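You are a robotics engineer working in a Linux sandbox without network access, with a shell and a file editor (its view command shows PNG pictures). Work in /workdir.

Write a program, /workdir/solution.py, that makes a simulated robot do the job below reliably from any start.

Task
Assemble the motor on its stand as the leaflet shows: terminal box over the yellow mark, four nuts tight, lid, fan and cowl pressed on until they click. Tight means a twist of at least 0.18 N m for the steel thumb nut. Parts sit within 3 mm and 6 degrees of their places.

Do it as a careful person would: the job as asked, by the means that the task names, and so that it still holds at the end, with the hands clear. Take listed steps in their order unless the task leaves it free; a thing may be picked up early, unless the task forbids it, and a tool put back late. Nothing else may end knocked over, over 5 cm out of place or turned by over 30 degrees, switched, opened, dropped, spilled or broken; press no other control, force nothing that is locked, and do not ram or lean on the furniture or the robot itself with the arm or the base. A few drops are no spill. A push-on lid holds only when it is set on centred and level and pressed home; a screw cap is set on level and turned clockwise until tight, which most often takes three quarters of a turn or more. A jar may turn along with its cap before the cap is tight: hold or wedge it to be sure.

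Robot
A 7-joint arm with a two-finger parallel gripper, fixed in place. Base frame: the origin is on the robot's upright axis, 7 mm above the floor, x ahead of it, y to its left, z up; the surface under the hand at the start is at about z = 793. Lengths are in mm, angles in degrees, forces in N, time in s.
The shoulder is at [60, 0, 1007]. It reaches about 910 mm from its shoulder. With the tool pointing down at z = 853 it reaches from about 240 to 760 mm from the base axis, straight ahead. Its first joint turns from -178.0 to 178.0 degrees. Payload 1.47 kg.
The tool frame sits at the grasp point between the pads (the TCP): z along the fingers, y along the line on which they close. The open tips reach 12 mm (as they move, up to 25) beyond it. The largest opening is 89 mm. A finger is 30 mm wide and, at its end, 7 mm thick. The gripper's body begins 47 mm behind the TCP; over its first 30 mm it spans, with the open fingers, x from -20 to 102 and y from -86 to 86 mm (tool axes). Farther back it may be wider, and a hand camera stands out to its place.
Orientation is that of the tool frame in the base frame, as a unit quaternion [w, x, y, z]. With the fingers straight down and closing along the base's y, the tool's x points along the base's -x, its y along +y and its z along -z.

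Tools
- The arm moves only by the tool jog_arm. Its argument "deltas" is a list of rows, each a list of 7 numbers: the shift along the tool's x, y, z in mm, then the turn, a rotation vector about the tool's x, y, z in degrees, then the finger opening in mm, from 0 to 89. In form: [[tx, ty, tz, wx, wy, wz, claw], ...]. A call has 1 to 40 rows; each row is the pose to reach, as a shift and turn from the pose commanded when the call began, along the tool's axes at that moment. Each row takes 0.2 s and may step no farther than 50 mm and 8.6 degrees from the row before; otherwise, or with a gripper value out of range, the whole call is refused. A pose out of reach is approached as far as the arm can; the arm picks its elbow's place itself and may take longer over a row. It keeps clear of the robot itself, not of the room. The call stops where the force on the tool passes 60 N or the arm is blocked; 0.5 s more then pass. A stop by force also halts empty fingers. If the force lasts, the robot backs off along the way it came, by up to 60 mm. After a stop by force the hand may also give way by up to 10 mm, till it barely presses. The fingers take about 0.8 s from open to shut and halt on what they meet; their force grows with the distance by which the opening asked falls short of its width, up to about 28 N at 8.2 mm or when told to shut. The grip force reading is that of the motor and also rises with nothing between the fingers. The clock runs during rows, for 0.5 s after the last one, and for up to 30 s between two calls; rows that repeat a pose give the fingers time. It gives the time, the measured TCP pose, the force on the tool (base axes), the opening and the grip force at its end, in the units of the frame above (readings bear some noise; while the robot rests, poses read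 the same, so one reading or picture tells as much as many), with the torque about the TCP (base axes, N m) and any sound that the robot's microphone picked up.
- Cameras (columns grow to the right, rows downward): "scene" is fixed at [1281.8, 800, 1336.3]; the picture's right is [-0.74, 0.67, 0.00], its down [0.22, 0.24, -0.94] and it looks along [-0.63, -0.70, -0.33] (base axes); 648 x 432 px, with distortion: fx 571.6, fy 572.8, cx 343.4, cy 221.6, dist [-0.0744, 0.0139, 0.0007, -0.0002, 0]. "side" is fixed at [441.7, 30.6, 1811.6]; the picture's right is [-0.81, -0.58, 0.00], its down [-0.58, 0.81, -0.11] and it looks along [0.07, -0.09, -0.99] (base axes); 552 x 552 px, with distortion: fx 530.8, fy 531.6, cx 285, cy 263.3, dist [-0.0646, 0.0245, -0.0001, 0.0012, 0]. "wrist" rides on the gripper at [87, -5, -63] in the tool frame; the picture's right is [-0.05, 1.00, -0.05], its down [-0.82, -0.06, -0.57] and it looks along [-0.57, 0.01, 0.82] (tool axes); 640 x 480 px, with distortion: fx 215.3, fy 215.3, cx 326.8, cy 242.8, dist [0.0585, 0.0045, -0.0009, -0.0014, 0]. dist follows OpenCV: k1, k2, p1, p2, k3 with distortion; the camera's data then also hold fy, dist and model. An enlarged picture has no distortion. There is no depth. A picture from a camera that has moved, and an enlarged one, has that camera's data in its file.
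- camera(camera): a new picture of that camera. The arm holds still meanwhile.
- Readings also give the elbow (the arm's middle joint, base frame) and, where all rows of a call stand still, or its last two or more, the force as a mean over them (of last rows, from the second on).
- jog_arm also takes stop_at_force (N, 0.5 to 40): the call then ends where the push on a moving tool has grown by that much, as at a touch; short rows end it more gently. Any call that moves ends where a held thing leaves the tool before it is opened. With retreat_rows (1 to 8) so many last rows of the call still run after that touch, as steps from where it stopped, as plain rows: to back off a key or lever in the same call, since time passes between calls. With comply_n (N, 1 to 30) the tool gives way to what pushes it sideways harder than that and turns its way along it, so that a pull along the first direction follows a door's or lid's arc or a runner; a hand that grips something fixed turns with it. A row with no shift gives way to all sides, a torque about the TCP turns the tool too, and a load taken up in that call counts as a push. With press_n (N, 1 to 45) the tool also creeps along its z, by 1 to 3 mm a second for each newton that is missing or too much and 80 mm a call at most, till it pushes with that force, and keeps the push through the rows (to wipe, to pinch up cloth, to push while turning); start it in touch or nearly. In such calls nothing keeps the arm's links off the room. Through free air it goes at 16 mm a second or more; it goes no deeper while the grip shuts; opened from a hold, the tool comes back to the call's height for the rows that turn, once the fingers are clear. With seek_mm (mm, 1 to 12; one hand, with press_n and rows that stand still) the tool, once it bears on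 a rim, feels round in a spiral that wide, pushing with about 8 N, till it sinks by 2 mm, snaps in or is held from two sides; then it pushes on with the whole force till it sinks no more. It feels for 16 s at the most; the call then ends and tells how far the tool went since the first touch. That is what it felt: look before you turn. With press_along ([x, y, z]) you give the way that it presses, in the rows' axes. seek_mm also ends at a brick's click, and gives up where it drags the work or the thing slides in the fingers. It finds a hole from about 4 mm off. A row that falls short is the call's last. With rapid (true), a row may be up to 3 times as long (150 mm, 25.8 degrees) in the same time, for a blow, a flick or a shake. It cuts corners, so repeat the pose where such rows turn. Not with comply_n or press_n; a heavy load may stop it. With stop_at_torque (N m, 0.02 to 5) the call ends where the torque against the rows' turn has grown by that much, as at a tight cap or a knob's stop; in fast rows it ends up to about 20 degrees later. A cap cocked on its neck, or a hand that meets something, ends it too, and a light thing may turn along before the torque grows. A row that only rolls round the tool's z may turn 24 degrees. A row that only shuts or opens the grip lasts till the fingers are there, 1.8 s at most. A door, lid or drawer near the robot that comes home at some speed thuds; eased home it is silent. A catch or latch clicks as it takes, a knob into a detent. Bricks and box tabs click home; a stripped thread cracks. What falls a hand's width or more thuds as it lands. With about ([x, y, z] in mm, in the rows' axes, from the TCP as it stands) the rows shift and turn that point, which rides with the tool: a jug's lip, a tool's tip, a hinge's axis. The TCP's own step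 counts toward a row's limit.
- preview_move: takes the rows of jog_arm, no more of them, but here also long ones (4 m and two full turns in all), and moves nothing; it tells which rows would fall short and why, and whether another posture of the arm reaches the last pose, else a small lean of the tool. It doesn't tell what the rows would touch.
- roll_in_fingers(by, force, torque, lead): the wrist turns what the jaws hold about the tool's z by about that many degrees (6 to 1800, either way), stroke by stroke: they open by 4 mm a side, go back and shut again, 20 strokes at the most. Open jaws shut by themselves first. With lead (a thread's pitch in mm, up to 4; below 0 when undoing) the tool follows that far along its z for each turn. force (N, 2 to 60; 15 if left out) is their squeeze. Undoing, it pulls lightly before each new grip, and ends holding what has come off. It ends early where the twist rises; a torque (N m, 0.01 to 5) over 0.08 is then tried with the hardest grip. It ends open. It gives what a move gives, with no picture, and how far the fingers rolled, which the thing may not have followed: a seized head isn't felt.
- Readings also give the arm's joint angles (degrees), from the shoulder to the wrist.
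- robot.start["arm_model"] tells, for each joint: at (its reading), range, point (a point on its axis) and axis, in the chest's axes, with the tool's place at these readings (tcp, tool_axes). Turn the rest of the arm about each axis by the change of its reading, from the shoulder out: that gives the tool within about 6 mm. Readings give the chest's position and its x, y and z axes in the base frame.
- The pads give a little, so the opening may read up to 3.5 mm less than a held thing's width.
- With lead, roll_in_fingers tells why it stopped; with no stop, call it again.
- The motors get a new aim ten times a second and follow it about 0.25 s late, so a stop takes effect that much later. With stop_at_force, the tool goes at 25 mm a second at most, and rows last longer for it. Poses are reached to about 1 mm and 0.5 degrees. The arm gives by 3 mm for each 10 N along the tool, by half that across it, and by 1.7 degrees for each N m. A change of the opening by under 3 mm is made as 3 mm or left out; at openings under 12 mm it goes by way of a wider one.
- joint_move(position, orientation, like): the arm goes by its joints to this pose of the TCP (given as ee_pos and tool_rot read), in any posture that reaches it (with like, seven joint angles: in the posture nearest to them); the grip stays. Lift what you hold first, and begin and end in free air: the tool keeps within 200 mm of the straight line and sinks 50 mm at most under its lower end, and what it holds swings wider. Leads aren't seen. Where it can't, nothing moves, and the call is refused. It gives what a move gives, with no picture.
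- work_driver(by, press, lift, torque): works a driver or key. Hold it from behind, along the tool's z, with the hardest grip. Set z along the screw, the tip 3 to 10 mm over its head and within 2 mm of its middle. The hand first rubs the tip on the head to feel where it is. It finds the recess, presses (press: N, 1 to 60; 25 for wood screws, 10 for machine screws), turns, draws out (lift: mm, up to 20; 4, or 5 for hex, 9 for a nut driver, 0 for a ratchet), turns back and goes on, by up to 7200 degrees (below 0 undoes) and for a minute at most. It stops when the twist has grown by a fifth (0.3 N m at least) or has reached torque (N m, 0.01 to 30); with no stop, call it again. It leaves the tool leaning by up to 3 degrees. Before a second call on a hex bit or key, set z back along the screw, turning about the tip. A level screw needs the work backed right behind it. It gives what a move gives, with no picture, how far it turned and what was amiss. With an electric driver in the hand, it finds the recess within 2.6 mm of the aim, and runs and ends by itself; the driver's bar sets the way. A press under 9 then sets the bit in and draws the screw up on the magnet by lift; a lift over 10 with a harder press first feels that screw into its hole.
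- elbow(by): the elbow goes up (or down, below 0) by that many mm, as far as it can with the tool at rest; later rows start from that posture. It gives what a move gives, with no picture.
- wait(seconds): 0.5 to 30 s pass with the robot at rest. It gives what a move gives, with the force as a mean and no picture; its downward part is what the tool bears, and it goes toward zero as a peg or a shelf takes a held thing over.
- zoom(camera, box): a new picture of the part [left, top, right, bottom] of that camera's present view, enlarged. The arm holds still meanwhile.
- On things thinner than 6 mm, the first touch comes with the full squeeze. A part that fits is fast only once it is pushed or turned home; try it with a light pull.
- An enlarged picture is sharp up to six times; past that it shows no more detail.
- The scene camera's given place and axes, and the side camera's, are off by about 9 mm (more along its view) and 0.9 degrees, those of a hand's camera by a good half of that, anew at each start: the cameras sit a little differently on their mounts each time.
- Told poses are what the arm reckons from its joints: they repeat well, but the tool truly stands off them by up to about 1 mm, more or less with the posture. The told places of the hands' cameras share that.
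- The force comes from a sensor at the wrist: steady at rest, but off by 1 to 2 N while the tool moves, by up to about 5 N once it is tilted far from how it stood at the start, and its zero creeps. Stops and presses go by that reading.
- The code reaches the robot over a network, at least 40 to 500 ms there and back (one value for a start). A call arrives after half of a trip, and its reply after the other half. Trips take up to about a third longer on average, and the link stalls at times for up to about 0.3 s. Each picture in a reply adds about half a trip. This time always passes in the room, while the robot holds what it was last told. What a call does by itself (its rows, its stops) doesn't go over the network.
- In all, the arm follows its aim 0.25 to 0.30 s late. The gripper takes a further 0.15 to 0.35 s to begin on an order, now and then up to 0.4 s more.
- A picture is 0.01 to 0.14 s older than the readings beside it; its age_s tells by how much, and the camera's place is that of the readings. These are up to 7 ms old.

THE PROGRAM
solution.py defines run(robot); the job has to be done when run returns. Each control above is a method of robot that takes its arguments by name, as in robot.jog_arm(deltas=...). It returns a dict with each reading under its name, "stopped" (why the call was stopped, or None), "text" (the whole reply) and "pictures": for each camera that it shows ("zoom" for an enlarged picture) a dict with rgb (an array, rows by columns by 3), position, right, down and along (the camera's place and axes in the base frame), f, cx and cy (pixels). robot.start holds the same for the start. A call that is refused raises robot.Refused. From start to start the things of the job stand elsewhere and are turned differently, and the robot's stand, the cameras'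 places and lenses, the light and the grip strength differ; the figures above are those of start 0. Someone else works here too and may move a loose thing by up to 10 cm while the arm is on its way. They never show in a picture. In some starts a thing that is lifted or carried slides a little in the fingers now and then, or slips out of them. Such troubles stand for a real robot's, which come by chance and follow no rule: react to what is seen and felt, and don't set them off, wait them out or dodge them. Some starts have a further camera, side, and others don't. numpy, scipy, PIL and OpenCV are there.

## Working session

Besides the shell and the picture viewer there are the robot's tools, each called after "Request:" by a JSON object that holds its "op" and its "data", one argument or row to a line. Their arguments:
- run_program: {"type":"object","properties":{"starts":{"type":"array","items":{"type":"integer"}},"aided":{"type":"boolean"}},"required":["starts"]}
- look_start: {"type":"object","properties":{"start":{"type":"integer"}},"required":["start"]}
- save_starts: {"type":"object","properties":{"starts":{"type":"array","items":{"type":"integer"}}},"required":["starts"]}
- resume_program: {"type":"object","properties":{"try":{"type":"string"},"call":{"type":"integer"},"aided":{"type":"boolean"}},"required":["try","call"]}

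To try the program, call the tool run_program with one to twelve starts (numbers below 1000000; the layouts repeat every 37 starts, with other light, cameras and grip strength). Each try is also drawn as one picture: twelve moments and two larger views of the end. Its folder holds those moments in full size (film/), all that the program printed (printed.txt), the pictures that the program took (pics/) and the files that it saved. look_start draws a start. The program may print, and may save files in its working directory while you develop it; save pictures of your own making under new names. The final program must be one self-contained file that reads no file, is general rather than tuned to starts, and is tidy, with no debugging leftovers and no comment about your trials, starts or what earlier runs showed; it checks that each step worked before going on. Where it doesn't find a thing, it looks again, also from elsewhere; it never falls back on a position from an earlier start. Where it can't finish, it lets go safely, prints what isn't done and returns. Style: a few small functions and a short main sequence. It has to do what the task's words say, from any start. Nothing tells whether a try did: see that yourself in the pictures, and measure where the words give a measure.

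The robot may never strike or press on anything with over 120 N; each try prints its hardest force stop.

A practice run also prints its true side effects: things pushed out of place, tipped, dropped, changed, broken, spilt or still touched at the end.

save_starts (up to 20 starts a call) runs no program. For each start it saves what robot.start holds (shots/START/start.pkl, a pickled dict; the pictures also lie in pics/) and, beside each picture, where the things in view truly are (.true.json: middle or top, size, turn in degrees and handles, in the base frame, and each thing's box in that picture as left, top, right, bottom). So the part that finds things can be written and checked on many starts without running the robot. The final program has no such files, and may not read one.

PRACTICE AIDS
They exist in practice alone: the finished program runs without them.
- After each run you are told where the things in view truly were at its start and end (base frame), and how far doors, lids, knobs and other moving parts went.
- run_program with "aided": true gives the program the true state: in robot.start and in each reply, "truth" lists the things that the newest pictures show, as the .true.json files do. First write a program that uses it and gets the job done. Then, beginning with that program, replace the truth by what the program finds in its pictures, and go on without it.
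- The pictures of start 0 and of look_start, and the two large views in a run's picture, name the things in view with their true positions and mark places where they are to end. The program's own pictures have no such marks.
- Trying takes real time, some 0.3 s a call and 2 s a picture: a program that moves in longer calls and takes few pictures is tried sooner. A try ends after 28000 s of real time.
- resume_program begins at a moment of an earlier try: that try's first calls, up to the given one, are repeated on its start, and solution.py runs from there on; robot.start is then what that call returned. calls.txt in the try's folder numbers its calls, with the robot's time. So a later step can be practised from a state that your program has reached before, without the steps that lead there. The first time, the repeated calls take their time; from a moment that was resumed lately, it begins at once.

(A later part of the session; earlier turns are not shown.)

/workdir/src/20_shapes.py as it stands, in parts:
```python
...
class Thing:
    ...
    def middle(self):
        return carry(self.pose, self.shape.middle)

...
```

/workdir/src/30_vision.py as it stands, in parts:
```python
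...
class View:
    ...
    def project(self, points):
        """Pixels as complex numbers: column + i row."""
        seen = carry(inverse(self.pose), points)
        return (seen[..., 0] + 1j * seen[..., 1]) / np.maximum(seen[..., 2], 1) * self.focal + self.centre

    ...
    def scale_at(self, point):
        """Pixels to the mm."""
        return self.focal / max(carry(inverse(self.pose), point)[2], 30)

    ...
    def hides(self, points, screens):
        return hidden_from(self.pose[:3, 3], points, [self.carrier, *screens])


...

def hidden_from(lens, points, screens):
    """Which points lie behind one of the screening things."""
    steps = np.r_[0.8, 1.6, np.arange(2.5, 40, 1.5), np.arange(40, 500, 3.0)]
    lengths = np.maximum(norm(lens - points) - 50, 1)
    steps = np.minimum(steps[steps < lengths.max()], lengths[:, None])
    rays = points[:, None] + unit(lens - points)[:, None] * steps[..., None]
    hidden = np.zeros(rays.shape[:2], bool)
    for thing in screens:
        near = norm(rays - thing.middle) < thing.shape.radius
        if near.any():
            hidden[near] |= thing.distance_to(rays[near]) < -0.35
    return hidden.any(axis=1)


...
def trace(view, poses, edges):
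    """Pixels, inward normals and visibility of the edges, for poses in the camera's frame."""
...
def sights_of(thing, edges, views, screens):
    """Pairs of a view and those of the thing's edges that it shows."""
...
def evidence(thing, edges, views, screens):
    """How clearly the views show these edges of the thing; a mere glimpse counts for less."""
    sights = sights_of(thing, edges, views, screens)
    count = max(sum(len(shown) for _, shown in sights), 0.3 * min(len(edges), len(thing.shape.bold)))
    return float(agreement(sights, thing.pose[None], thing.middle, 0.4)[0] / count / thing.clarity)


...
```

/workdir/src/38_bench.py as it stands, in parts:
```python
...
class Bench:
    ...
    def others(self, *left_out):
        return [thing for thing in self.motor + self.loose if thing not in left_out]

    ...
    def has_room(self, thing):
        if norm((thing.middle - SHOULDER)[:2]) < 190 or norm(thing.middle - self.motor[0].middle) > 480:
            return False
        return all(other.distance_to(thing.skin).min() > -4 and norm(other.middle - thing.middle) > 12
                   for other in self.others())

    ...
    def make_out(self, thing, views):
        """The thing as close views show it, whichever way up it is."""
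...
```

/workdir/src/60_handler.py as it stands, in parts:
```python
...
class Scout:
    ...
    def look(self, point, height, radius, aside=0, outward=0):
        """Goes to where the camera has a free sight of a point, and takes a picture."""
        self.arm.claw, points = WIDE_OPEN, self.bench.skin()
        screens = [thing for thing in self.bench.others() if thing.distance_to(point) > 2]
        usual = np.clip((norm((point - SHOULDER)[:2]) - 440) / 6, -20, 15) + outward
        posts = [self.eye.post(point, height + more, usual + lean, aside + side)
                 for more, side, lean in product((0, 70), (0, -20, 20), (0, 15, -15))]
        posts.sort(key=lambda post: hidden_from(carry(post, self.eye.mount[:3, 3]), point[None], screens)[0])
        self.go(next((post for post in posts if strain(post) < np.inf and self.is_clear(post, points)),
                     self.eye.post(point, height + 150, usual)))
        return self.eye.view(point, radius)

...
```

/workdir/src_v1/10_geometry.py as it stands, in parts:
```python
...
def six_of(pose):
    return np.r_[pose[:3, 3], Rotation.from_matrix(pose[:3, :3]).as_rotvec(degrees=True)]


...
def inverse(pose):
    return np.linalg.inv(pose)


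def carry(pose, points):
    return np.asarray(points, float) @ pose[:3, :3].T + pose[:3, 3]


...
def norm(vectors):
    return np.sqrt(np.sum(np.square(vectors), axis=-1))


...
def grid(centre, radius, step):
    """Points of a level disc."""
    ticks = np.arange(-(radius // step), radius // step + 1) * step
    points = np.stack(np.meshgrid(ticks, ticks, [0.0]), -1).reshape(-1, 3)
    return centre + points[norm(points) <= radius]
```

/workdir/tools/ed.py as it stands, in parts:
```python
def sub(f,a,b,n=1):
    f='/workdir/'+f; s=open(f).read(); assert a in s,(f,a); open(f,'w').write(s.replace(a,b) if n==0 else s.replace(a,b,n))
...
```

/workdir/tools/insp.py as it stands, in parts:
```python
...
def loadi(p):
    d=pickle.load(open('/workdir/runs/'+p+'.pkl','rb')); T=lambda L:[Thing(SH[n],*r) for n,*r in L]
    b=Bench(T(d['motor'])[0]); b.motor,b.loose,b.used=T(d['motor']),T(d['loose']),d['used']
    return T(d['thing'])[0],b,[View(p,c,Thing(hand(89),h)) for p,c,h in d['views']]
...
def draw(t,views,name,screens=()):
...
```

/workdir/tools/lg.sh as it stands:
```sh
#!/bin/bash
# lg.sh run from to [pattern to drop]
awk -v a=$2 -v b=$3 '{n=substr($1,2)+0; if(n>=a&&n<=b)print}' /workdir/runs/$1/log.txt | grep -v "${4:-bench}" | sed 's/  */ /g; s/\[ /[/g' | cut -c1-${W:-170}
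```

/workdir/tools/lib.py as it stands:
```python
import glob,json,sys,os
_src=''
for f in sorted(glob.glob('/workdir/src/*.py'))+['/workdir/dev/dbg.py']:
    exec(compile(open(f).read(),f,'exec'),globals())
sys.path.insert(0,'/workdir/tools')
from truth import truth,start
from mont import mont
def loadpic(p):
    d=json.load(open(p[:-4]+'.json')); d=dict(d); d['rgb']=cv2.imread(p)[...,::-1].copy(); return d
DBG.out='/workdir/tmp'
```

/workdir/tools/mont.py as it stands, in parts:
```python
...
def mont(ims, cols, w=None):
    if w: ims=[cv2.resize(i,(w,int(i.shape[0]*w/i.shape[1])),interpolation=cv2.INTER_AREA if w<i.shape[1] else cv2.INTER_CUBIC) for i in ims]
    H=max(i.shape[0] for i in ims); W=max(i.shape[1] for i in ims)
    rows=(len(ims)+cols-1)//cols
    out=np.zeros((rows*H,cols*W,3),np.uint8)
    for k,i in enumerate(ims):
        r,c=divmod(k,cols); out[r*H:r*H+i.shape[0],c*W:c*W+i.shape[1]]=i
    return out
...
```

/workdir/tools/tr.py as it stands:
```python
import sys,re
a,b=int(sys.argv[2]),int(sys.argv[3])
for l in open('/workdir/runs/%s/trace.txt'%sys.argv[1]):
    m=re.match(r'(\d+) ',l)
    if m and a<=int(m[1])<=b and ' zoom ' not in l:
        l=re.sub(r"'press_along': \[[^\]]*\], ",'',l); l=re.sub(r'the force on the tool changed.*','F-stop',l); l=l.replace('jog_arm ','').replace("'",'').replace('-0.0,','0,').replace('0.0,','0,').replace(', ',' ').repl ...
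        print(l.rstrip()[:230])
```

View /workdir/runs/044_start16/film.png

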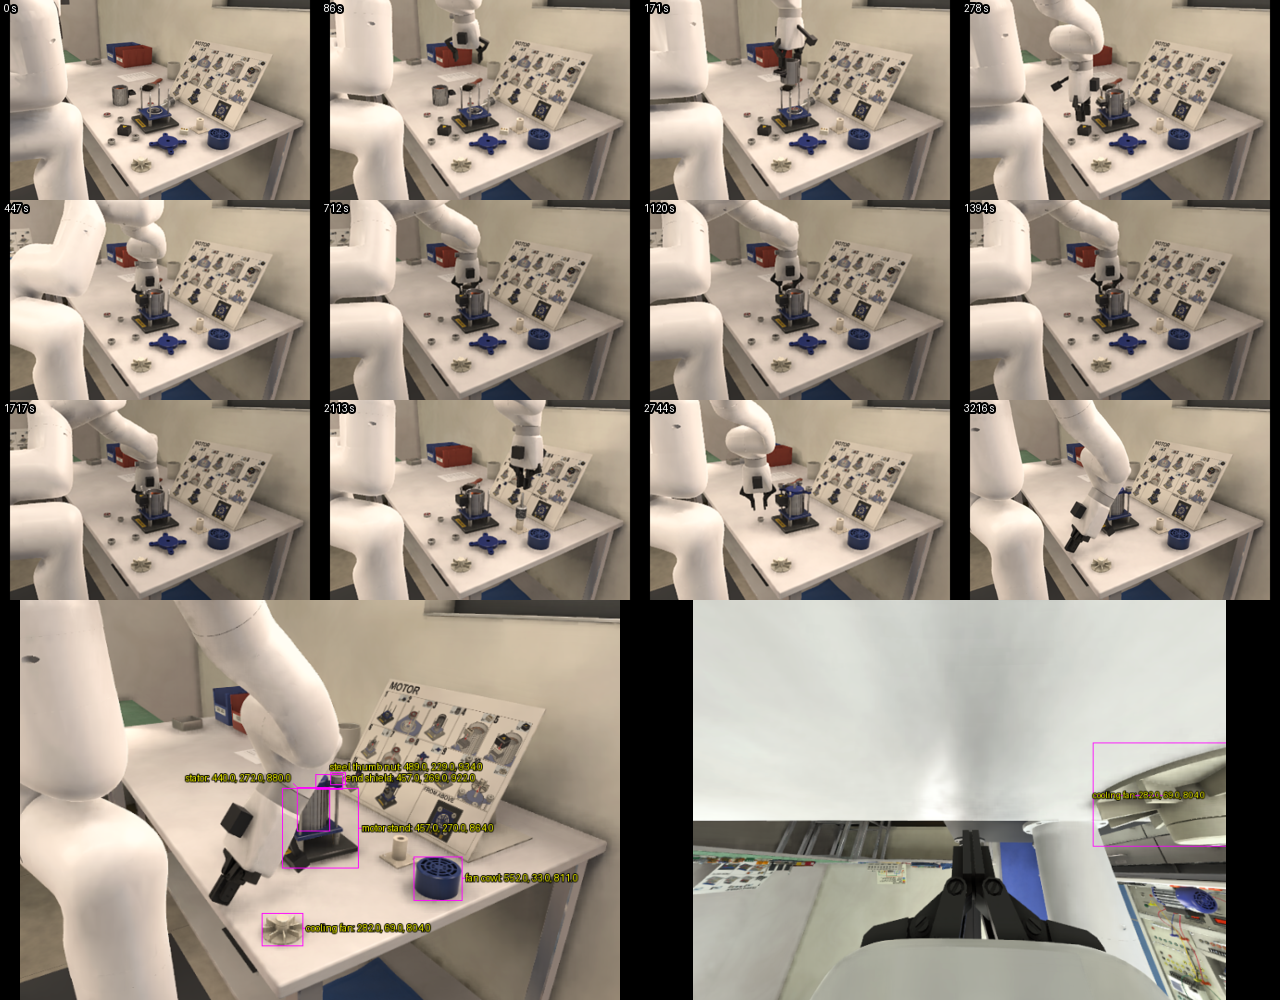

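```bash
cd /workdir && grep -n "bench" runs/044_start16/log.txt | head -3 | cut -c1-260; tools/lg.sh 044_start16 1263 1276 zzz; grep "bench" runs/044_start16/log.txt | grep -o "^\[[0-9]*\]\|fan [0-9.]*" | paste - - | tr '\n' ' '; cat tools/insp1.py; cat tools/insp.py
```

```text
4:[33] bench leaflet 1.16 stator 1.00 shield 0.94 cowl 1.10 bearing 1.06 bearing 1.06 lid 1.04 board 1.08 fan 0.97 holder 1.12 rotor 1.04 nut 1.01 nut 0.96 nut 0.94 nut 0.93 missing []
7:[35] bench leaflet 1.16 stator 0.94 shield 0.94 cowl 1.10 bearing 1.10 bearing 1.00 lid 1.04 board 1.08 fan 0.97 holder 1.12 rotor 0.93 nut 1.01 nut 0.96 nut 0.97 nut 0.93 missing []
25:[58] bench leaflet 1.16 stator 1.09 shield 0.94 cowl 1.10 bearing 1.05 lid 1.04 board 1.08 fan 0.97 holder 1.12 rotor 0.93 nut 1.01 nut 0.96 nut 1.02 nut 0.93 missing []
[1263] STEP 14 install ['cooling fan'] sim 3182 real 4325
[1265] bench leaflet 1.16 cowl 1.11 fan 1.04 holder 1.12 missing []
[1271] hunches 144:0.87 0:0.85 0:0.85 0:0.85 0:0.85 172:0.44 178:0.17 175:0.12 147:0.07 146:-0.05
[1271] hunches 144:0.88 38:-0.44 38:-0.44
[1271] fit234 cooling fan [225.19 162.19 816.13] yaw 86.4 tilt 143.6 score 0.88 revisit
[1271] sits? cooling fan [-219.01 -129.99 -120.16] tilt 143.6 yaw 0.0 score 0.88
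[1271] PLAN seat on end shield cooling fan none
[1271] PLAN aside cooling fan w 58 tilt -108 cost 73.8 r238 att [27. 24. -45.] bend 68 -> r362 att [-65. 4. -94.] bend 81 tip 43
[1273] fit235 cooling fan [229.02 163.87 816.12] yaw 87.0 tilt 143.6 score 0.50 see
[1276] TROUBLE step 14 call 1276: the fingers missed the cooling fan <install put_on fetch move_aside pick_up take> 
[1276] END
[33]	fan 0.97 [35]	fan 0.97 [58]	fan 0.97 [90]	fan 0.97 [113]	fan 0.96 [176]	fan 0.96 [552]	fan 0.96 [554]	fan 0.96 [737]	fan 0.96 [741]	fan 0.96 [788]	fan 0.96 [819]	fan 0.88 [838]	fan 0.92 [840]	fan 0.93 [869]	fan 0.93 [922]	fan 0.92 [973]	fan 0.97 [1039]	fan 0.97 [1265]	fan 1.04 exec(open('/workdir/tools/insp.py').read())
import multiprocessing as mp
cv2.setNumThreads(1)
def job(p):
    L=[]; DBG.log=lambda *a:L.append(' '.join(a[1].split()[:6])); t,b,V=loadi(p); t0=time.time(); f=b.make_out(t,V)
    return '%s %s => %d:%.2f z%.1f | %s %.0fs'%(p,t.shape.name.split()[-1],angle_between(f.pose[:3,2],UP),f.score,f.skin[:,2].min()-b.level,' | '.join(L),time.time()-t0),draw(f,V,p.replace('/','_'))[-1]
if __name__=='__main__':
    F=[]
    for o,f in mp.Pool(2).imap(job,[a.replace('runs/','').replace('.pkl','') for a in sys.argv[1:]]): print(o,flush=True); F.append(cv2.imread(f))
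    cv2.imwrite('/workdir/tmp/a.jpg',mont(F,6,260))
exec(open('/workdir/tools/lib.py').read())
SH={s.name:s for s in [*KIT,STAND]}
DBG.quiet=1
def loadi(p):
    d=pickle.load(open('/workdir/runs/'+p+'.pkl','rb')); T=lambda L:[Thing(SH[n],*r) for n,*r in L]
    b=Bench(T(d['motor'])[0]); b.motor,b.loose,b.used=T(d['motor']),T(d['loose']),d['used']
    return T(d['thing'])[0],b,[View(p,c,Thing(hand(89),h)) for p,c,h in d['views']]
def rings(t,views,rs,zs,n=8):
    out=[]; SL=[v.slopes(max(1.2,0.4*v.scale_at(t.middle))) for v in views]
    for side in (1,-1):
      res=[]
      for tone,nm in ((LIGHT,'LIGHT'),(DARK,'DARK'),(ANY,'ANY'),(BLUE,'BLUE'),(NOT_BLUE,'NOT_BLUE')):
        for r in rs:
            e=np.float32(ring(r,0,tone,side=side,count=48)); P=np.array([t.pose@shift(z=z) for z in zs])
            sc=np.mean([likeness(v,s,inverse(v.pose)@P,e) for v,s in zip(views,SL)],axis=0)
            res+=[(s-0.06*(nm=='ANY'),r,z,nm) for s,z in zip(sc,zs)]
      res.sort(reverse=True); keep=[]
      for s,r,z,nm in res:
        if all(abs(r-k[1])>0.8+0.3*abs(z-k[2]) for k in keep): keep.append((s,r,z,nm))
        if len(keep)>=n: break
      print('side',side,' '.join('(%.1f,%.1f,%s %.2f)'%(r,z,nm,s) for s,r,z,nm in keep))
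def draw(t,views,name,screens=()):
    F=[]
    for k,v in enumerate(views):
        im=v.picture['rgb'][...,::-1].copy()
        for _,e in sights_of(t,t.edges,[v],screens):
            for u in trace(v,inverse(v.pose)@t.pose,e)[0]: cv2.circle(im,(int(u.real*16),int(u.imag*16)),12,(0,255,0),-1,cv2.LINE_AA,4)
        c=v.project(t.middle); r=int(t.shape.radius*v.scale_at(t.middle)*1.1)
        im=cv2.getRectSubPix(im,(2*r,2*r),(c.real,c.imag)); F.append('/workdir/tmp/%s%d.png'%(name,k)); cv2.imwrite(F[-1],cv2.resize(im,(400,400),interpolation=cv2.INTER_CUBIC))
    return F
def runviews(run,a,b,V0):
    import re
    c=inverse(V0.told)@V0.pose; m=inverse(V0.told)@V0.carrier.pose; out=[]
    for p in sorted(glob.glob('/workdir/runs/%s/pics/*_zoom.png'%run)):
        if a<=int(os.path.basename(p).split('_')[0])<=b:
            d=loadpic(p); out.append(View(d,c,Thing(hand(89),camera_pose(d)@m)))
    return out
```

```bash
cd /workdir && rm -f tmp/a.jpg && cat > tmp/t.py <<'E'
exec(open('/workdir/tools/insp.py').read())
t,b,V=loadi('044_start16/insp_c1271')
f=b.make_out(t,V)
F=[]
for v in V:
    im=v.picture['rgb'][...,::-1].copy()
    for _,e in sights_of(f,f.edges,[v],b.others()):
        print(len(e))
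        for u in trace(v,inverse(v.pose)@f.pose,e)[0]: cv2.circle(im,(int(u.real*16),int(u.imag*16)),22,(0,255,0),-1,cv2.LINE_AA,4)
    F.append(im)
print(len(f.edges),len(f.shape.bold))
cv2.imwrite('tmp/a.jpg',mont(F,3,400))
E
python3 tmp/t.py
```

```text
12
25
198 150
```

View /workdir/tmp/a.jpg

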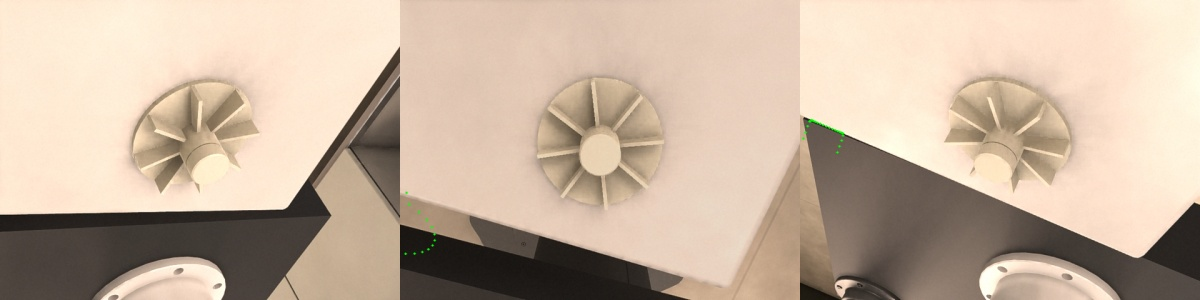

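```bash
cd /workdir && W=175 tools/lg.sh 044_start29 575 680 'sits\|bench'
```

```text
[578] hunches 0:0.48 180:0.46 45:0.37 83:0.37 46:0.33 165:0.32 175:0.31 6:0.29 54:0.25 95:0.21 94:-0.02 6:-0.10 90:-0.17
[578] hunches 0:0.52 178:0.05 177:0.04
[578] hunches 0:0.46
[578] fit103 thumb nut [649.55 129.79 801.45] yaw -6.9 tilt 0.0 score 0.46 search
[592] hunches 180:1.00 0:0.75 176:0.71 50:0.45 0:0.43 0:0.43 87:0.40 176:0.34 52:0.32 179:0.31 88:0.29 99:0.24 50:0.19
[592] hunches 179:1.01 1:0.71 1:0.71
[592] fit104 thumb nut [648.37 127.99 817.61] yaw 0.5 tilt 179.4 score 1.01 revisit
[592] PLAN seat on stand thumb nut none
[592] PLAN aside thumb nut w 23.7 tilt -180 cost 138.1 r611 att [-0. 1. 18.] bend 55 -> r508 att [65. 2. 92.] bend 85 tip 115
[594] fit105 thumb nut [648.35 127.96 817.61] yaw 0.5 tilt 179.4 score 0.00 see
[594] TROUBLE step 12 call 594: the thumb nut has been moved <run_nut_on fetch move_aside pick_up take reach_for> 
[595] STEP 12 run_nut_on ['thumb nut'] sim 1572 real 2559
[601] hunches 7:0.78 8:0.78 178:0.75 180:0.73 0:0.69 175:0.61 178:0.61 48:0.43 51:0.36 48:0.35 89:0.25 92:0.20 84:0.08
[601] hunches 175:0.79 9:0.79 171:0.55
[601] fit106 thumb nut [647.01 126.93 827.61] yaw -4.0 tilt 175.1 score 0.79 revisit
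[601] PLAN seat on stand thumb nut none
[601] PLAN aside thumb nut w 23.7 tilt 108 cost 100.8 r586 att [33. -58. 29.] bend 46 -> r524 att [4. 16. -15.] bend 70 tip 91
[603] fit107 thumb nut [645.05 125.56 827.62] yaw -5.6 tilt 175.1 score 0.68 see
[607] fit108 thumb nut [644.43 123.55 827.62] yaw -5.3 tilt 175.1 score 0.46 take
[607] fit109 thumb nut [646.58 125.14 828.09] yaw -5.9 tilt 177.2 score 0.50 take
[607] took thumb nut opening 26.0 off [-1.01 0.94 -1.12 0.61 0.01 -0.21]
[608] TROUBLE step 12 call 608: the thumb nut is stuck <run_nut_on fetch move_aside pick_up> [[1.0, 0.0, 0.0], [0.0, 1.0, 0.0], [0.0, 0.0, 1.0]]
[612] STEP 12 run_nut_on ['thumb nut'] sim 1617 real 2606
[620] hunches 180:0.84 172:0.72 3:0.61 51:0.46 179:0.43 5:0.30 96:0.28 43:0.21 1:0.20 92:0.17 93:0.13 179:0.08 47:-0.26
[620] hunches 179:0.84 1:0.64 1:0.64
[620] fit110 thumb nut [648.51 127.95 815.65] yaw 1.4 tilt 179.0 score 0.84 revisit
[620] PLAN seat on stand thumb nut none
[620] PLAN aside thumb nut none
[620] PLAN aside fan cowl w 70.8 tilt 0 cost 0.0 r627 att [-0. -0. -21.] bend 57 -> r447 att [-0. -0. 15.] bend 41 tip 0
[622] fit111 fan cowl [685.18 65.68 801.27] yaw 0.0 tilt 0.0 score 1.07 see
[626] fit112 fan cowl [685.27 65.81 801.27] yaw 0.0 tilt 0.0 score 0.91 take
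[626] fit113 fan cowl [685.52 65.74 801.55] yaw 0.0 tilt 0.1 score 0.93 take
[626] took fan cowl opening 70.4 off [0.19 0.04 -0.62 -0.04 -0.34 0.05]
[637] hunches 1:0.73 175:0.59 4:0.58 176:0.56 50:0.55 179:0.50 49:0.26 92:0.24 171:0.16 90:-0.05 92:-0.05 54:-0.11
[637] hunches 176:0.85 175:0.84 1:0.73
[637] fit114 thumb nut [647.75 127.52 820.14] yaw -171.4 tilt 176.2 score 0.85 revisit
[637] PLAN seat on stand thumb nut none
[637] PLAN aside thumb nut w 23.7 tilt 116 cost 111.3 r587 att [31. -60. 27.] bend 46 -> r524 att [0. 17. -0.] bend 71 tip 99
[639] fit115 thumb nut [647.73 127.49 820.14] yaw -171.4 tilt 176.2 score 0.00 see
[639] TROUBLE step 12 call 639: the thumb nut has been moved <run_nut_on fetch move_aside pick_up take reach_for> 
[640] STEP 12 run_nut_on ['thumb nut'] sim 1713 real 2719
[646] hunches 174:0.83 2:0.73 179:0.73 5:0.72 1:0.71 177:0.62 92:0.56 177:0.55 92:0.44 46:0.21 47:0.07 58:0.06 89:-0.01
[646] hunches 9:0.82 9:0.82 172:0.76
[646] hunches 0:0.70
[646] fit116 thumb nut [650.34 126.94 805.36] yaw -170.2 tilt 9.1 score 0.82 revisit
[646] PLAN seat on stand thumb nut w 23.7 tilt 0 cost 6.3 r598 att [-1. -9. -2.] bend 38 -> r582 att [-0. -0. 31.] bend 70 tip 0
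[648] fit117 thumb nut [650.32 126.91 805.36] yaw -170.2 tilt 9.1 score 0.00 see
[648] TROUBLE step 12 call 648: the thumb nut has been moved <run_nut_on fetch pick_up take reach_for> 
[649] STEP 12 run_nut_on ['thumb nut'] sim 1736 real 2745
[655] hunches 9:0.77 7:0.75 3:0.72 2:0.66 177:0.63 45:0.40 176:0.21 92:0.10 49:0.09 89:0.09 46:0.05 172:-0.00 81:-0.22
[655] hunches 10:0.80 177:0.74 177:0.73
[655] hunches 0:0.63
[655] fit118 thumb nut [650.68 126.95 804.58] yaw -170.2 tilt 10.0 score 0.80 revisit
[655] PLAN seat on stand thumb nut w 23.7 tilt 10 cost 5.1 r594 att [-0. 0. -18.] bend 53 -> r577 att [-3. 10. 16.] bend 86 tip 0
[657] fit119 thumb nut [650.67 126.92 804.58] yaw -170.2 tilt 10.0 score 0.00 see
[657] TROUBLE step 12 call 657: the thumb nut has been moved <run_nut_on fetch pick_up take reach_for> 
[658] STEP 12 run_nut_on ['thumb nut'] sim 1757 real 2770
[664] hunches 177:0.72 4:0.62 12:0.61 6:0.55 175:0.53 175:0.53 47:0.53 2:0.51 90:0.40 88:0.21 53:0.20 88:0.13 52:0.11
[664] hunches 175:0.77 4:0.64 4:0.64
[664] fit120 thumb nut [647.25 127.64 829.87] yaw -2.3 tilt 175.3 score 0.77 revisit
[664] PLAN seat on stand thumb nut none
[664] PLAN aside thumb nut w 23.7 tilt 108 cost 103.9 r586 att [39. -61. 28.] bend 54 -> r524 att [4. 16. -15.] bend 70 tip 91
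[666] fit121 thumb nut [647.3 127.64 829.87] yaw -2.6 tilt 175.3 score 0.54 see
[669] TROUBLE step 12 call 669: the fingers missed the thumb nut <run_nut_on fetch move_aside pick_up take> 
[671] STEP 12 run_nut_on ['thumb nut'] sim 1809 real 2833
[677] hunches 176:0.80 4:0.69 4:0.69 3:0.65 176:0.63 176:0.59 175:0.59 43:0.46 48:0.10 89:0.10 81:0.08 54:0.05 88:-0.03
[677] hunches 10:0.74 10:0.74 180:0.72
[677] hunches 0:0.70
[677] fit122 thumb nut [646.89 126.16 810.23] yaw 177.7 tilt 0.0 score 0.70 revisit
[677] PLAN seat on stand thumb nut w 23.7 tilt 0 cost 1.8 r600 att [-0. -0. 46.] bend 54 -> r582 att [-0. -0. 31.] bend 70 tip 0
[679] fit123 thumb nut [646.87 126.12 810.23] yaw 177.7 tilt 0.0 score 0.00 see
[679] TROUBLE step 12 call 679: the thumb nut has been moved <run_nut_on fetch pick_up take reach_for> 
[679] END
```

View /workdir/runs/044_start29/film.png

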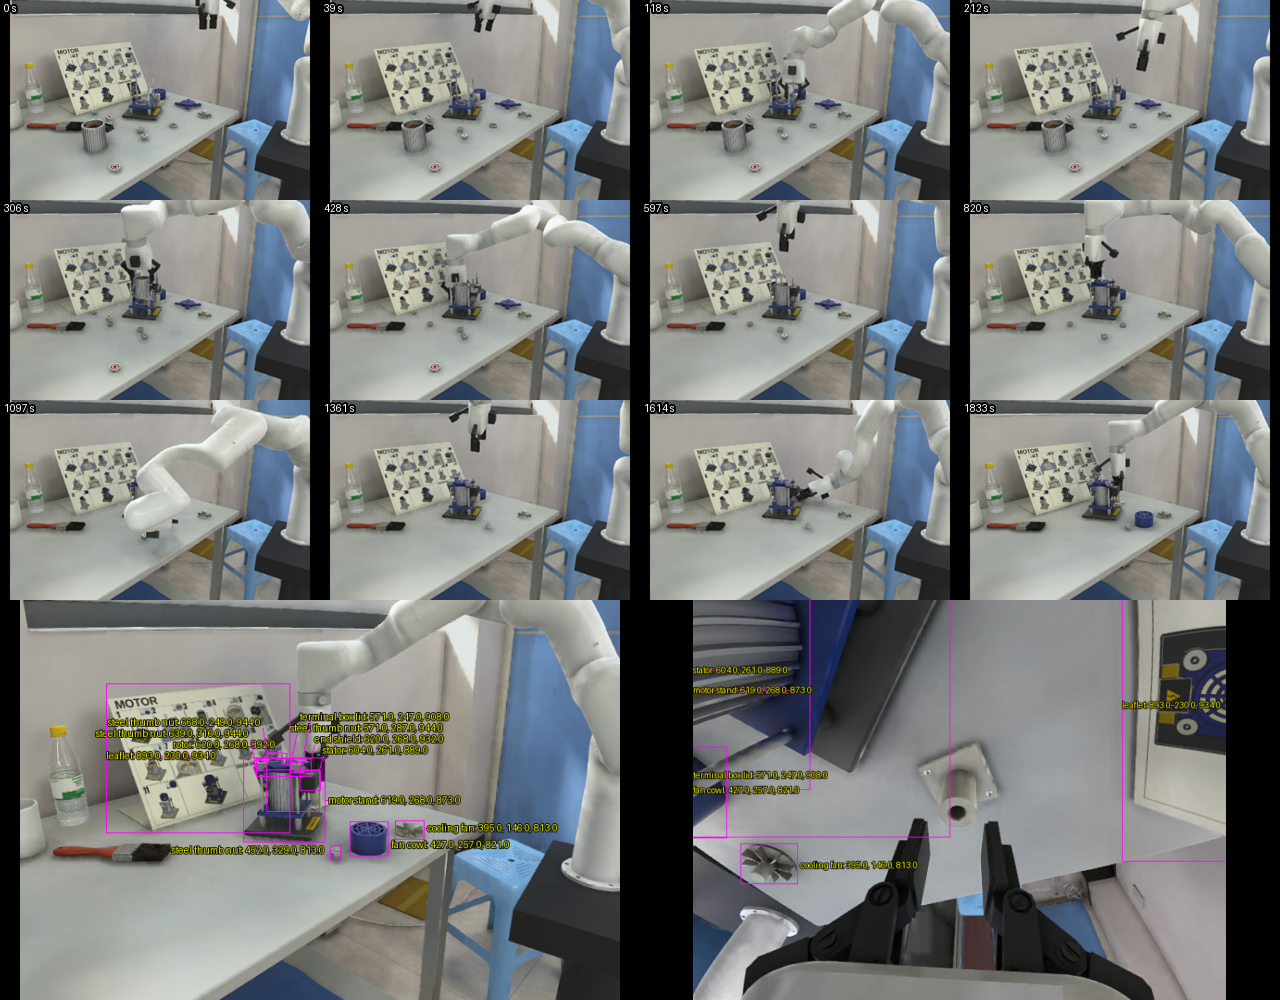

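```bash
cd /workdir && rm -f tmp/a.jpg && cat > tmp/t.py <<'E'
exec(open('/workdir/tools/insp.py').read())
t,b,V=loadi('044_start29/insp_c592')
print(t.pose[:3,3],t.play,t.score)
for x in b.loose: print(x.shape.name,x.pose[:3,3],x.score)
f=b.make_out(t,V)
print(b.has_room(f), f.pose[:3,3])
F=[]
for v in V:
    im=v.picture['rgb'][...,::-1].copy()
    for _,e in sights_of(f,f.edges,[v],b.others()):
        print(len(e))
        for u in trace(v,inverse(v.pose)@f.pose,e)[0]: cv2.circle(im,(int(u.real*16),int(u.imag*16)),22,(0,255,0),-1,cv2.LINE_AA,4)
    F.append(im)
cv2.imwrite('tmp/a.jpg',mont(F,3,400))
E
python3 tmp/t.py; W=200 tools/lg.sh 044_start29 305 590 'sits\|hunches\|take$\|see$\|slid\|gap\|base moved\|check_load\|run down\|took'
```

```text
[648.04 128.17 844.74] (5, 5, 5, 6, 6, 6) 1.0962843084010947
leaflet [793.68 245.44 801.06] 1.1880605662310566
fan cowl [684.3   66.65 801.27] 1.039794658494657
cooling fan [394.65 145.41 801.04] 0.9771131517123446
rotor holder [648.32 128.56 801.18] 1.1505757864233688
True [648.37 127.99 817.61]
28
[310] fit069 thumb nut [781.4 395.83 801.14] yaw -13.7 tilt 0.0 score 0.98 revisit
[310] PLAN seat on stand thumb nut none
[310] PLAN aside thumb nut w 23.7 tilt -30 cost 7.8 r813 att [-14. -27. -28.] bend 44 -> r543 att [22. -21. 46.] bend 28 tip 0
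[318] ! jog_arm {'stopped in row 24': 'the held thing left the tool; the commanded pose is now the measured one'}
[318] TROUBLE step 9 call 318: a part slipped out of the fingers <run_nut_on fetch move_aside set_down go follow send> -160.0]
[319] STEP 9 run_nut_on ['thumb nut'] sim 732 real 1092
[321] bench leaflet 1.19 cowl 1.02 fan 0.99 holder 1.15 nut 1.09 nut 1.03 nut 1.16 nut 0.91 missing []
[323] bench leaflet 1.19 cowl 1.02 fan 0.99 holder 1.15 nut 1.11 nut 1.04 nut 1.14 nut 1.08 missing []
[329] fit073 thumb nut [517.65 403.97 801.63] yaw 0.0 tilt 0.0 score 0.92 revisit
[329] PLAN seat on stand thumb nut w 23.7 tilt 0 cost 0.1 r610 att [-0. -0. 4.] bend 54 -> r656 att [-0. 0. -29.] bend 81 tip 0
[372] STEP 10 run_nut_on ['thumb nut'] sim 862 real 1325
[374] bench leaflet 1.19 cowl 1.02 fan 0.99 holder 1.15 nut 1.13 nut 0.96 nut 1.08 missing []
[380] fit079 thumb nut [639.47 434.29 801.03] yaw 6.9 tilt 0.0 score 0.85 revisit
[380] PLAN seat on stand thumb nut w 23.7 tilt -10 cost 2.1 r728 att [0. -10. 0.] bend 55 -> r590 att [-1. -10. -6.] bend 55 tip 0
[423] STEP 11 run_nut_on ['thumb nut'] sim 1049 real 1745
[425] bench leaflet 1.19 cowl 1.02 fan 0.99 holder 1.15 nut 1.12 nut 0.97 missing []
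[431] fit085 thumb nut [477.91 322.52 817.59] yaw -5.0 tilt 178.9 score 0.77 revisit
[431] PLAN seat on stand thumb nut none
[431] PLAN aside thumb nut w 23.7 tilt 116 cost 103.1 r531 att [-61. 15. -104.] bend 95 -> r526 att [0. 17. -0.] bend 71 tip 98
[448] fit089 thumb nut [457.62 334.05 812.62] yaw 131.3 tilt 88.3 score 0.59 revisit
[454] fit090 thumb nut [811.65 393.59 815.09] yaw 163.5 tilt 85.7 score 0.10 search
[460] fit091 thumb nut [638.35 342.63 810.9 ] yaw -68.0 tilt 91.5 score 0.33 search
[462] bench leaflet 1.19 cowl 1.02 fan 0.99 holder 1.15 nut 0.99 nut 0.66 missing []
[468] fit092 thumb nut [472.62 434.67 801.78] yaw 0.1 tilt 0.0 score 0.86 revisit
[468] PLAN seat on stand thumb nut w 23.7 tilt 0 cost 0.1 r599 att [-0. 0. -1.] bend 53 -> r659 att [-0. -0. 40.] bend 81 tip 0
[511] STEP 12 run_nut_on ['thumb nut'] sim 1291 real 2202
[517] fit098 thumb nut [457.17 335.63 817.09] yaw -50.5 tilt 84.8 score 0.40 revisit
[525] fit099 thumb nut [457.48 334.02 813.18] yaw -49.9 tilt 90.3 score 0.64 search
[533] fit100 thumb nut [457.84 334.31 813.18] yaw -50.5 tilt 87.7 score 0.61 revisit
[560] bench leaflet 1.19 cowl 1.04 fan 0.98 holder 1.15 missing ['thumb nut']
[566] fit101 thumb nut [669.95 54.88 803.12] yaw 13.7 tilt 0.0 score 0.37 search
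[572] fit102 thumb nut [457.81 334.31 812.97] yaw -51.2 tilt 87.8 score 0.60 search
[578] fit103 thumb nut [649.55 129.79 801.45] yaw -6.9 tilt 0.0 score 0.46 search
```

View /workdir/tmp/a.jpg

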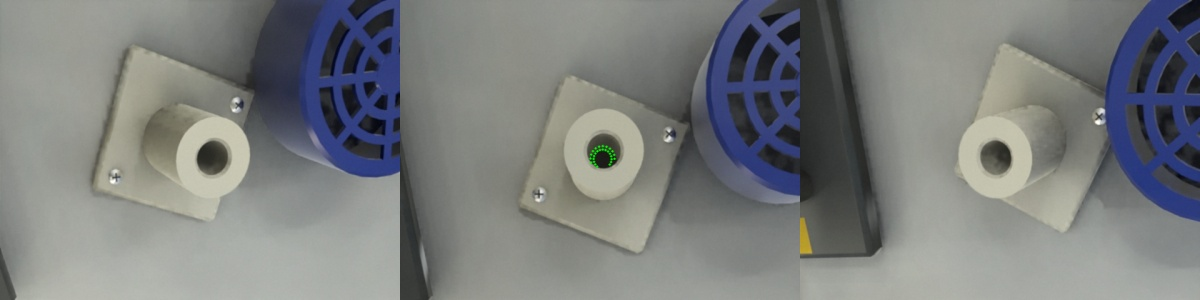

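```bash
cd /workdir && rm -f tmp/a.jpg && cat > tmp/t.py <<'E'
exec(open('/workdir/tools/insp.py').read())
t,b,V=loadi('044_start29/insp_c448')
print(t.pose[:3,3],t.play,t.score)
f=b.make_out(t,V)
print(six_of(inverse(t.pose)@f.pose))
F=[cv2.imread(p) for p in draw(f,V,'x')]
for v in V:
    print(evidence(f,f.edges,[v],[]))
    c=v.project(f.middle); r=int(f.shape.radius*v.scale_at(f.middle)*1.1)
    F.append(cv2.resize(cv2.getRectSubPix(v.picture['rgb'][...,::-1].copy(),(2*r,2*r),(c.real,c.imag)),(400,400),interpolation=cv2.INTER_CUBIC))
cv2.imwrite('tmp/a.jpg',mont(F,3,330))
E
python3 tmp/t.py
```

```text
[456.83 332.7  815.01] (5, 5, 5, 6, 6, 6) 0.0
[ 1.75  1.98 -1.08  9.   -5.79  4.16]
0.5642987594774516
0.776412168851826
0.5271820941540931
```

View /workdir/tmp/a.jpg

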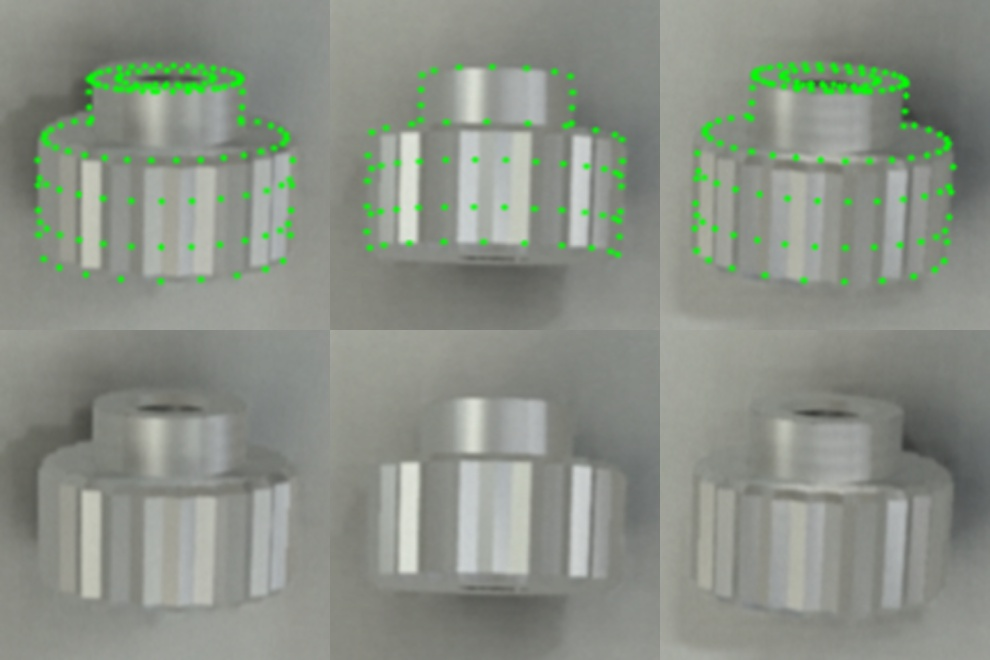

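```bash
cd /workdir && for r in runs/03[89]* runs/04*; do grep -H "fit[0-9]* .*\(revisit\|search\|confirm\)$" $r/log.txt; done | sed 's/runs\///; s/\/log.txt//; s/  */ /g' | awk '{if($(NF-1)<0.8)print}' | sed 's/fit[0-9]* //; s/yaw [-0-9.]* //' | cut -c1-120
```

```text
040_start9:[57] terminal board [537.49 322.23 808.31] tilt 89.8 score 0.69 revisit
040_start9:[116] terminal box lid [602.28 144.28 983.92] tilt 31.5 score 0.17 revisit
040_start9:[122] terminal box lid [547.02 121.56 881.21] tilt 0.0 score 0.30 search
041_start9:[358] thumb nut [ 587.38 -148.83 810.62] tilt 178.4 score 0.74 revisit
041_start9:[379] thumb nut [ 638.76 -102.88 808.55] tilt 94.6 score 0.40 revisit
041_start9:[385] thumb nut [548.91 85.01 970.85] tilt 0.0 score 0.23 search
042_start9:[9] thumb nut [ 587.08 -148.67 810.84] tilt 178.7 score 0.76 revisit
044_start16:[596] rotor [536.61 488.35 809.38] tilt 90.3 score 0.75 revisit
044_start16:[673] rotor [536.11 487.4 809.7 ] tilt 90.3 score 0.76 revisit
044_start16:[979] thumb nut [336.23 200.07 792.98] tilt 0.0 score 0.56 revisit
044_start16:[985] thumb nut [336.07 200.18 793.27] tilt 0.0 score 0.70 search
044_start16:[991] thumb nut [336.29 199.79 792.56] tilt 0.0 score 0.73 revisit
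044_start29:[431] thumb nut [477.91 322.52 817.59] tilt 178.9 score 0.77 revisit
044_start29:[448] thumb nut [457.62 334.05 812.62] tilt 88.3 score 0.59 revisit
044_start29:[454] thumb nut [811.65 393.59 815.09] tilt 85.7 score 0.10 search
044_start29:[460] thumb nut [638.35 342.63 810.9 ] tilt 91.5 score 0.33 search
044_start29:[517] thumb nut [457.17 335.63 817.09] tilt 84.8 score 0.40 revisit
044_start29:[525] thumb nut [457.48 334.02 813.18] tilt 90.3 score 0.64 search
044_start29:[533] thumb nut [457.84 334.31 813.18] tilt 87.7 score 0.61 revisit
044_start29:[566] thumb nut [669.95 54.88 803.12] tilt 0.0 score 0.37 search
044_start29:[572] thumb nut [457.81 334.31 812.97] tilt 87.8 score 0.60 search
044_start29:[578] thumb nut [649.55 129.79 801.45] tilt 0.0 score 0.46 search
044_start29:[601] thumb nut [647.01 126.93 827.61] tilt 175.1 score 0.79 revisit
044_start29:[664] thumb nut [647.25 127.64 829.87] tilt 175.3 score 0.77 revisit
044_start29:[677] thumb nut [646.89 126.16 810.23] tilt 0.0 score 0.70 revisit
044_start3:[374] thumb nut [130.49 498.27 815.63] tilt 49.3 score 0.19 revisit
044_start3:[382] thumb nut [151.35 434.24 805.62] tilt 93.5 score -0.09 search
044_start3:[390] thumb nut [159.48 553.67 815.45] tilt 91.1 score 0.27 search
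```

```bash
cd /workdir && rm -f tmp/a.jpg && cat > tmp/t.py <<'E'
exec(open('/workdir/tools/insp.py').read())
F=[]
for p in ['044_start16/insp_c979','041_start9/insp_c379','044_start3/insp_c374','044_start29/insp_c517']:
  t,b,V=loadi(p)
  for v in V:
    c=v.project(t.middle); r=int(t.shape.radius*v.scale_at(t.middle)*2)
    F.append(cv2.resize(cv2.getRectSubPix(v.picture['rgb'][...,::-1].copy(),(2*r,2*r),(c.real,c.imag)),(400,400),interpolation=cv2.INTER_CUBIC))
cv2.imwrite('tmp/a.jpg',mont(F,6,210))
E
python3 tmp/t.py;  W=200 tools/lg.sh 044_start3 355 425 'sits\|hunches\|take$\|slid\|gap\|base moved\|check_load\|run down\|took'
```

```text
[355] STEP 10 run_nut_on ['thumb nut'] sim 867 real 1181
[357] bench leaflet 1.17 cowl 0.98 fan 0.91 holder 1.11 nut 0.97 nut 0.87 nut 0.90 missing []
[363] fit082 thumb nut [188.09 510.08 802.43] yaw 6.9 tilt 0.0 score 0.89 revisit
[363] PLAN seat on stand thumb nut w 23.7 tilt 0 cost 0.2 r525 att [-0. -0. 6.] bend 46 -> r611 att [-0. 0. -3.] bend 74 tip 0
[367] fit083 thumb nut [188.81 509.55 802.43] yaw 6.9 tilt 0.0 score -0.00 see
[367] TROUBLE step 10 call 367: the thumb nut has been moved <run_nut_on fetch pick_up take reach_for> 
[368] STEP 10 run_nut_on ['thumb nut'] sim 898 real 1211
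[374] fit084 thumb nut [130.49 498.27 815.63] yaw 94.7 tilt 49.3 score 0.19 revisit
[382] fit085 thumb nut [151.35 434.24 805.62] yaw -169.7 tilt 93.5 score -0.09 search
[390] fit086 thumb nut [159.48 553.67 815.45] yaw -163.1 tilt 91.1 score 0.27 search
[392] bench leaflet 1.17 cowl 0.98 fan 0.91 holder 1.11 nut 0.87 nut 0.96 nut 0.88 missing []
[398] fit087 thumb nut [151.86 628.49 802.9 ] yaw 6.9 tilt 0.0 score 0.85 revisit
[398] PLAN seat on stand thumb nut w 23.7 tilt 0 cost 0.2 r635 att [-0. -0. 0.] bend 57 -> r611 att [-0. 0. -3.] bend 74 tip 0
[400] fit088 thumb nut [152.02 628.59 802.89] yaw 6.9 tilt 0.0 score 0.92 see
[408] fit092 stand [401.68 507.23 802.56] yaw -76.9 tilt 0.0 score 1.10 see
```

View /workdir/tmp/a.jpg

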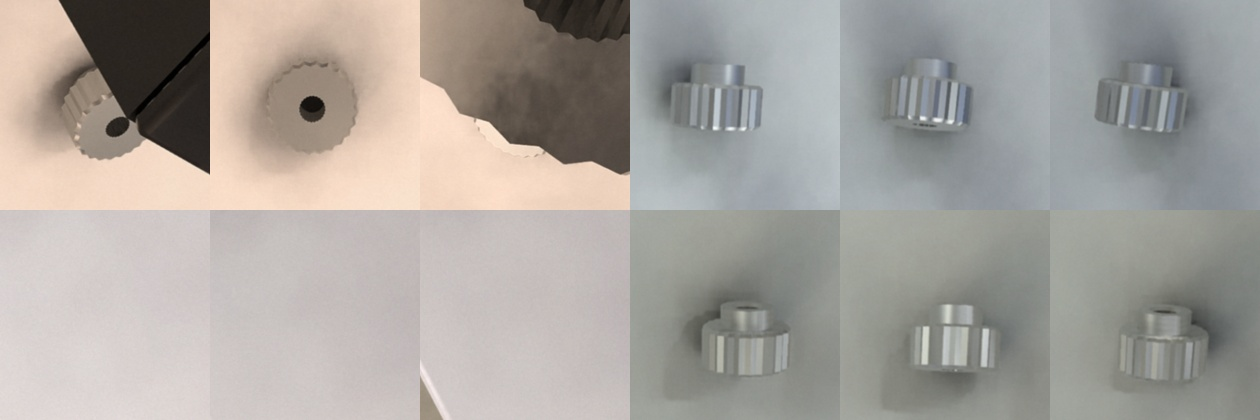

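```bash
cd /workdir && rm -f tmp/a.jpg && python3 tools/tr.py 044_start16 971 980; ls runs/044_start16/pics | grep "^97"; cat > tmp/t.py <<'E'
exec(open('/workdir/tools/insp.py').read())
t,b,V=loadi('044_start16/insp_c979')
for v in V: print(v.pose[:3,3], v.carrier.pose[:3,3])
print([(x.shape.name,x.middle.round()) for x in b.others()])
cv2.imwrite('tmp/a.jpg',mont([v.picture['rgb'][...,::-1].copy() for v in V],3,400))
E
python3 tmp/t.py
```

```text
971 {n: 5 d: [0 0 -55.0 0 0 0 32.1]} -> 2553.6 [425.0 309.2 1016.1] F [0.9 -0.2 0.5] [-0.01 0.13 0.01] o 31.8 0.1 [22 0 18 108 0 72 21] {}
972 {n: 8 d: [-55.1 60.7 -1.2 -2.6 -16.3 -17.0 89.0]} -> 2556.6 [392.4 234.5 1017.6] F [0.88 -0.37 0.78] [0.01 0.13 -0.03] o 88.9 0.1 [20 0 16 106 0 90 0] {}
974 {n: 8 d: [4.8 -60.7 66.0 -20.6 -7.1 3.0 89.0]} -> 2559.4 [345.1 275.0 952.3] F [1.03 -0.24 0.81] [0.05 0.11 -0.07] o 88.9 0.1 [36 10 17 107 -15 93 21] {}
976 {n: 10 d: [-85.8 54.6 46.7 21.1 31.9 1.5 89.0]} -> 2562.2 [306.2 170.8 965.3] F [0.83 -0.24 0.94] [-0.08 0.13 0.03] o 88.9 0.0 [32 -42 3 155 2 59 -3] {}
978 {n: 10 d: [88.8 60 29.4 21.1 -31.9 1.6 89.0]} -> 2565.0 [415.2 176.1 948.9] F [0.91 0.13 0.82] [-0.03 0.07 0.01] o 88.9 0.2 [27 10 -10 107 14 92 -21] {}
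980 {n: 10 d: [7.9 -113.6 38.6 -40.7 -0.2 8.7 89.0]} -> 2577.2 [345.6 274.2 952.8] F [0.91 -0.28 0.71] [0.07 0.11 -0.08] o 88.9 0.1 [48 10 4 107 -13 92 20] {}
[422.71 358.69 973.03] [345.1 275.  952.3]
[ 368.71  223.49 1047.35] [306.2 170.8 965.3]
[513.54 232.38 974.17] [415.2 176.1 948.9]
[('stand', array([457., 268., 864.])), ('ball bearing', array([458., 268., 847.])), ('stator', array([457., 269., 878.])), ('terminal board', array([405., 275., 895.])), ('terminal box lid', array([405., 275., 897.])), ('rotor', array([457., 269., 883.])), ('ball bearing', array([457., 269., 913.])), ('end shield', array([457., 268., 922.])), ('thumb nut', array([489., 228., 934.])), ('thumb nut', array([424., 309., 934.])), ('leaflet', array([662., 268., 792.])), ('fan cowl', array([551.,  31., 811.])), ('cooling fan', array([282.,  70., 803.])), ('rotor holder', array([564., 134., 814.])), ('thumb nut', array([352., 348., 799.]))]
```

View /workdir/tmp/a.jpg

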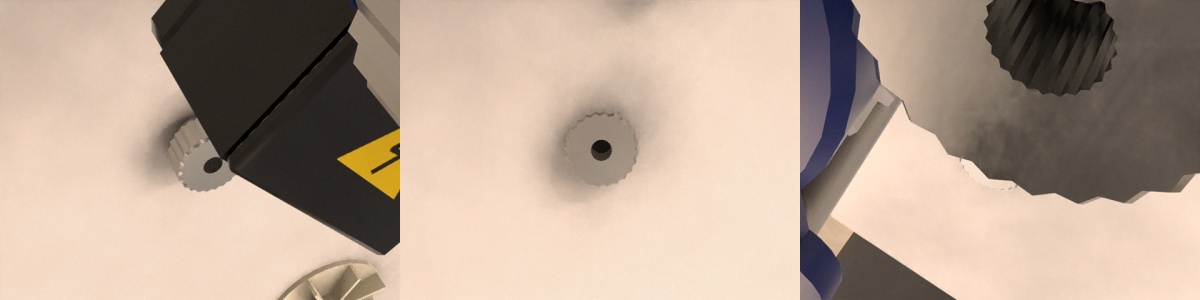

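```bash
cd /workdir && cat tools/ed.py; cat > tmp/e.py <<'E'
exec(open('/workdir/tools/ed.py').read())
sub('30_vision','''        return hidden_from(self.pose[:3, 3], points, [self.carrier, *screens])''','''        lens = self.pose[:3, 3]
        return hidden_from(lens, points, screens) | hidden_from(lens, points, [self.carrier], housing=50)''')
sub('30_vision','''def hidden_from(lens, points, screens):''','''def hidden_from(lens, points, screens, housing=0):''')
sub('30_vision','''norm(lens - points) - 50, 1)''','''norm(lens - points) - housing, 1)''')
sub('60_handler','''        posts.sort(key=lambda post: hidden_from(carry(post, self.eye.mount[:3, 3]), point[None], screens)[0])''',
'''        posts.sort(key=lambda post: hidden_from(carry(post, self.eye.mount[:3, 3]), grid(point, 11, 11), screens).sum())''')
E
python3 tmp/e.py
grep -H "thumb nut.*tilt \(8[0-9]\|9[0-9]\|4[0-9]\|5[0-9]\)\..*\(revisit\|search\)" runs/04[0-3]*/log.txt | sed 's/  */ /g' | cut -c1-140
```

```text
def sub(f,a,b,n=1):
    f='/workdir/'+f; s=open(f).read(); assert a in s,(f,a); open(f,'w').write(s.replace(a,b) if n==0 else s.replace(a,b,n))
def cut(f,a,b,new):
    f='/workdir/'+f; s=open(f).read(); i=s.index(a); j=s.index(b,i+1) if b else len(s); open(f,'w').write(s[:i]+new+s[j:])
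runs/041_start9/log.txt:[379] fit070 thumb nut [ 638.76 -102.88 808.55] yaw 168.0 tilt 94.6 score 0.40 revisitTraceback (most recent call last):
  File "/workdir/tmp/e.py", line 2, in <module>
    sub('30_vision','''        return hidden_from(self.pose[:3, 3], points, [self.carrier, *screens])''','''        lens = self.pose[:3, 3]
    ~~~^^^^^^^^^^^^^^^^^^^^^^^^^^^^^^^^^^^^^^^^^^^^^^^^^^^^^^^^^^^^^^^^^^^^^^^^^^^^^^^^^^^^^^^^^^^^^^^^^^^^^^^^^^^^^^^^^^^^^^^^^^^^^^^^^^^^
            return hidden_from(lens, points, screens) | hidden_from(lens, points, [self.carrier], housing=50)''')
            ^^^^^^^^^^^^^^^^^^^^^^^^^^^^^^^^^^^^^^^^^^^^^^^^^^^^^^^^^^^^^^^^^^^^^^^^^^^^^^^^^^^^^^^^^^^^^^^^^^^^^
  File "<string>", line 2, in sub
FileNotFoundError: [Errno 2] No such file or directory: '/workdir/30_vision'
```

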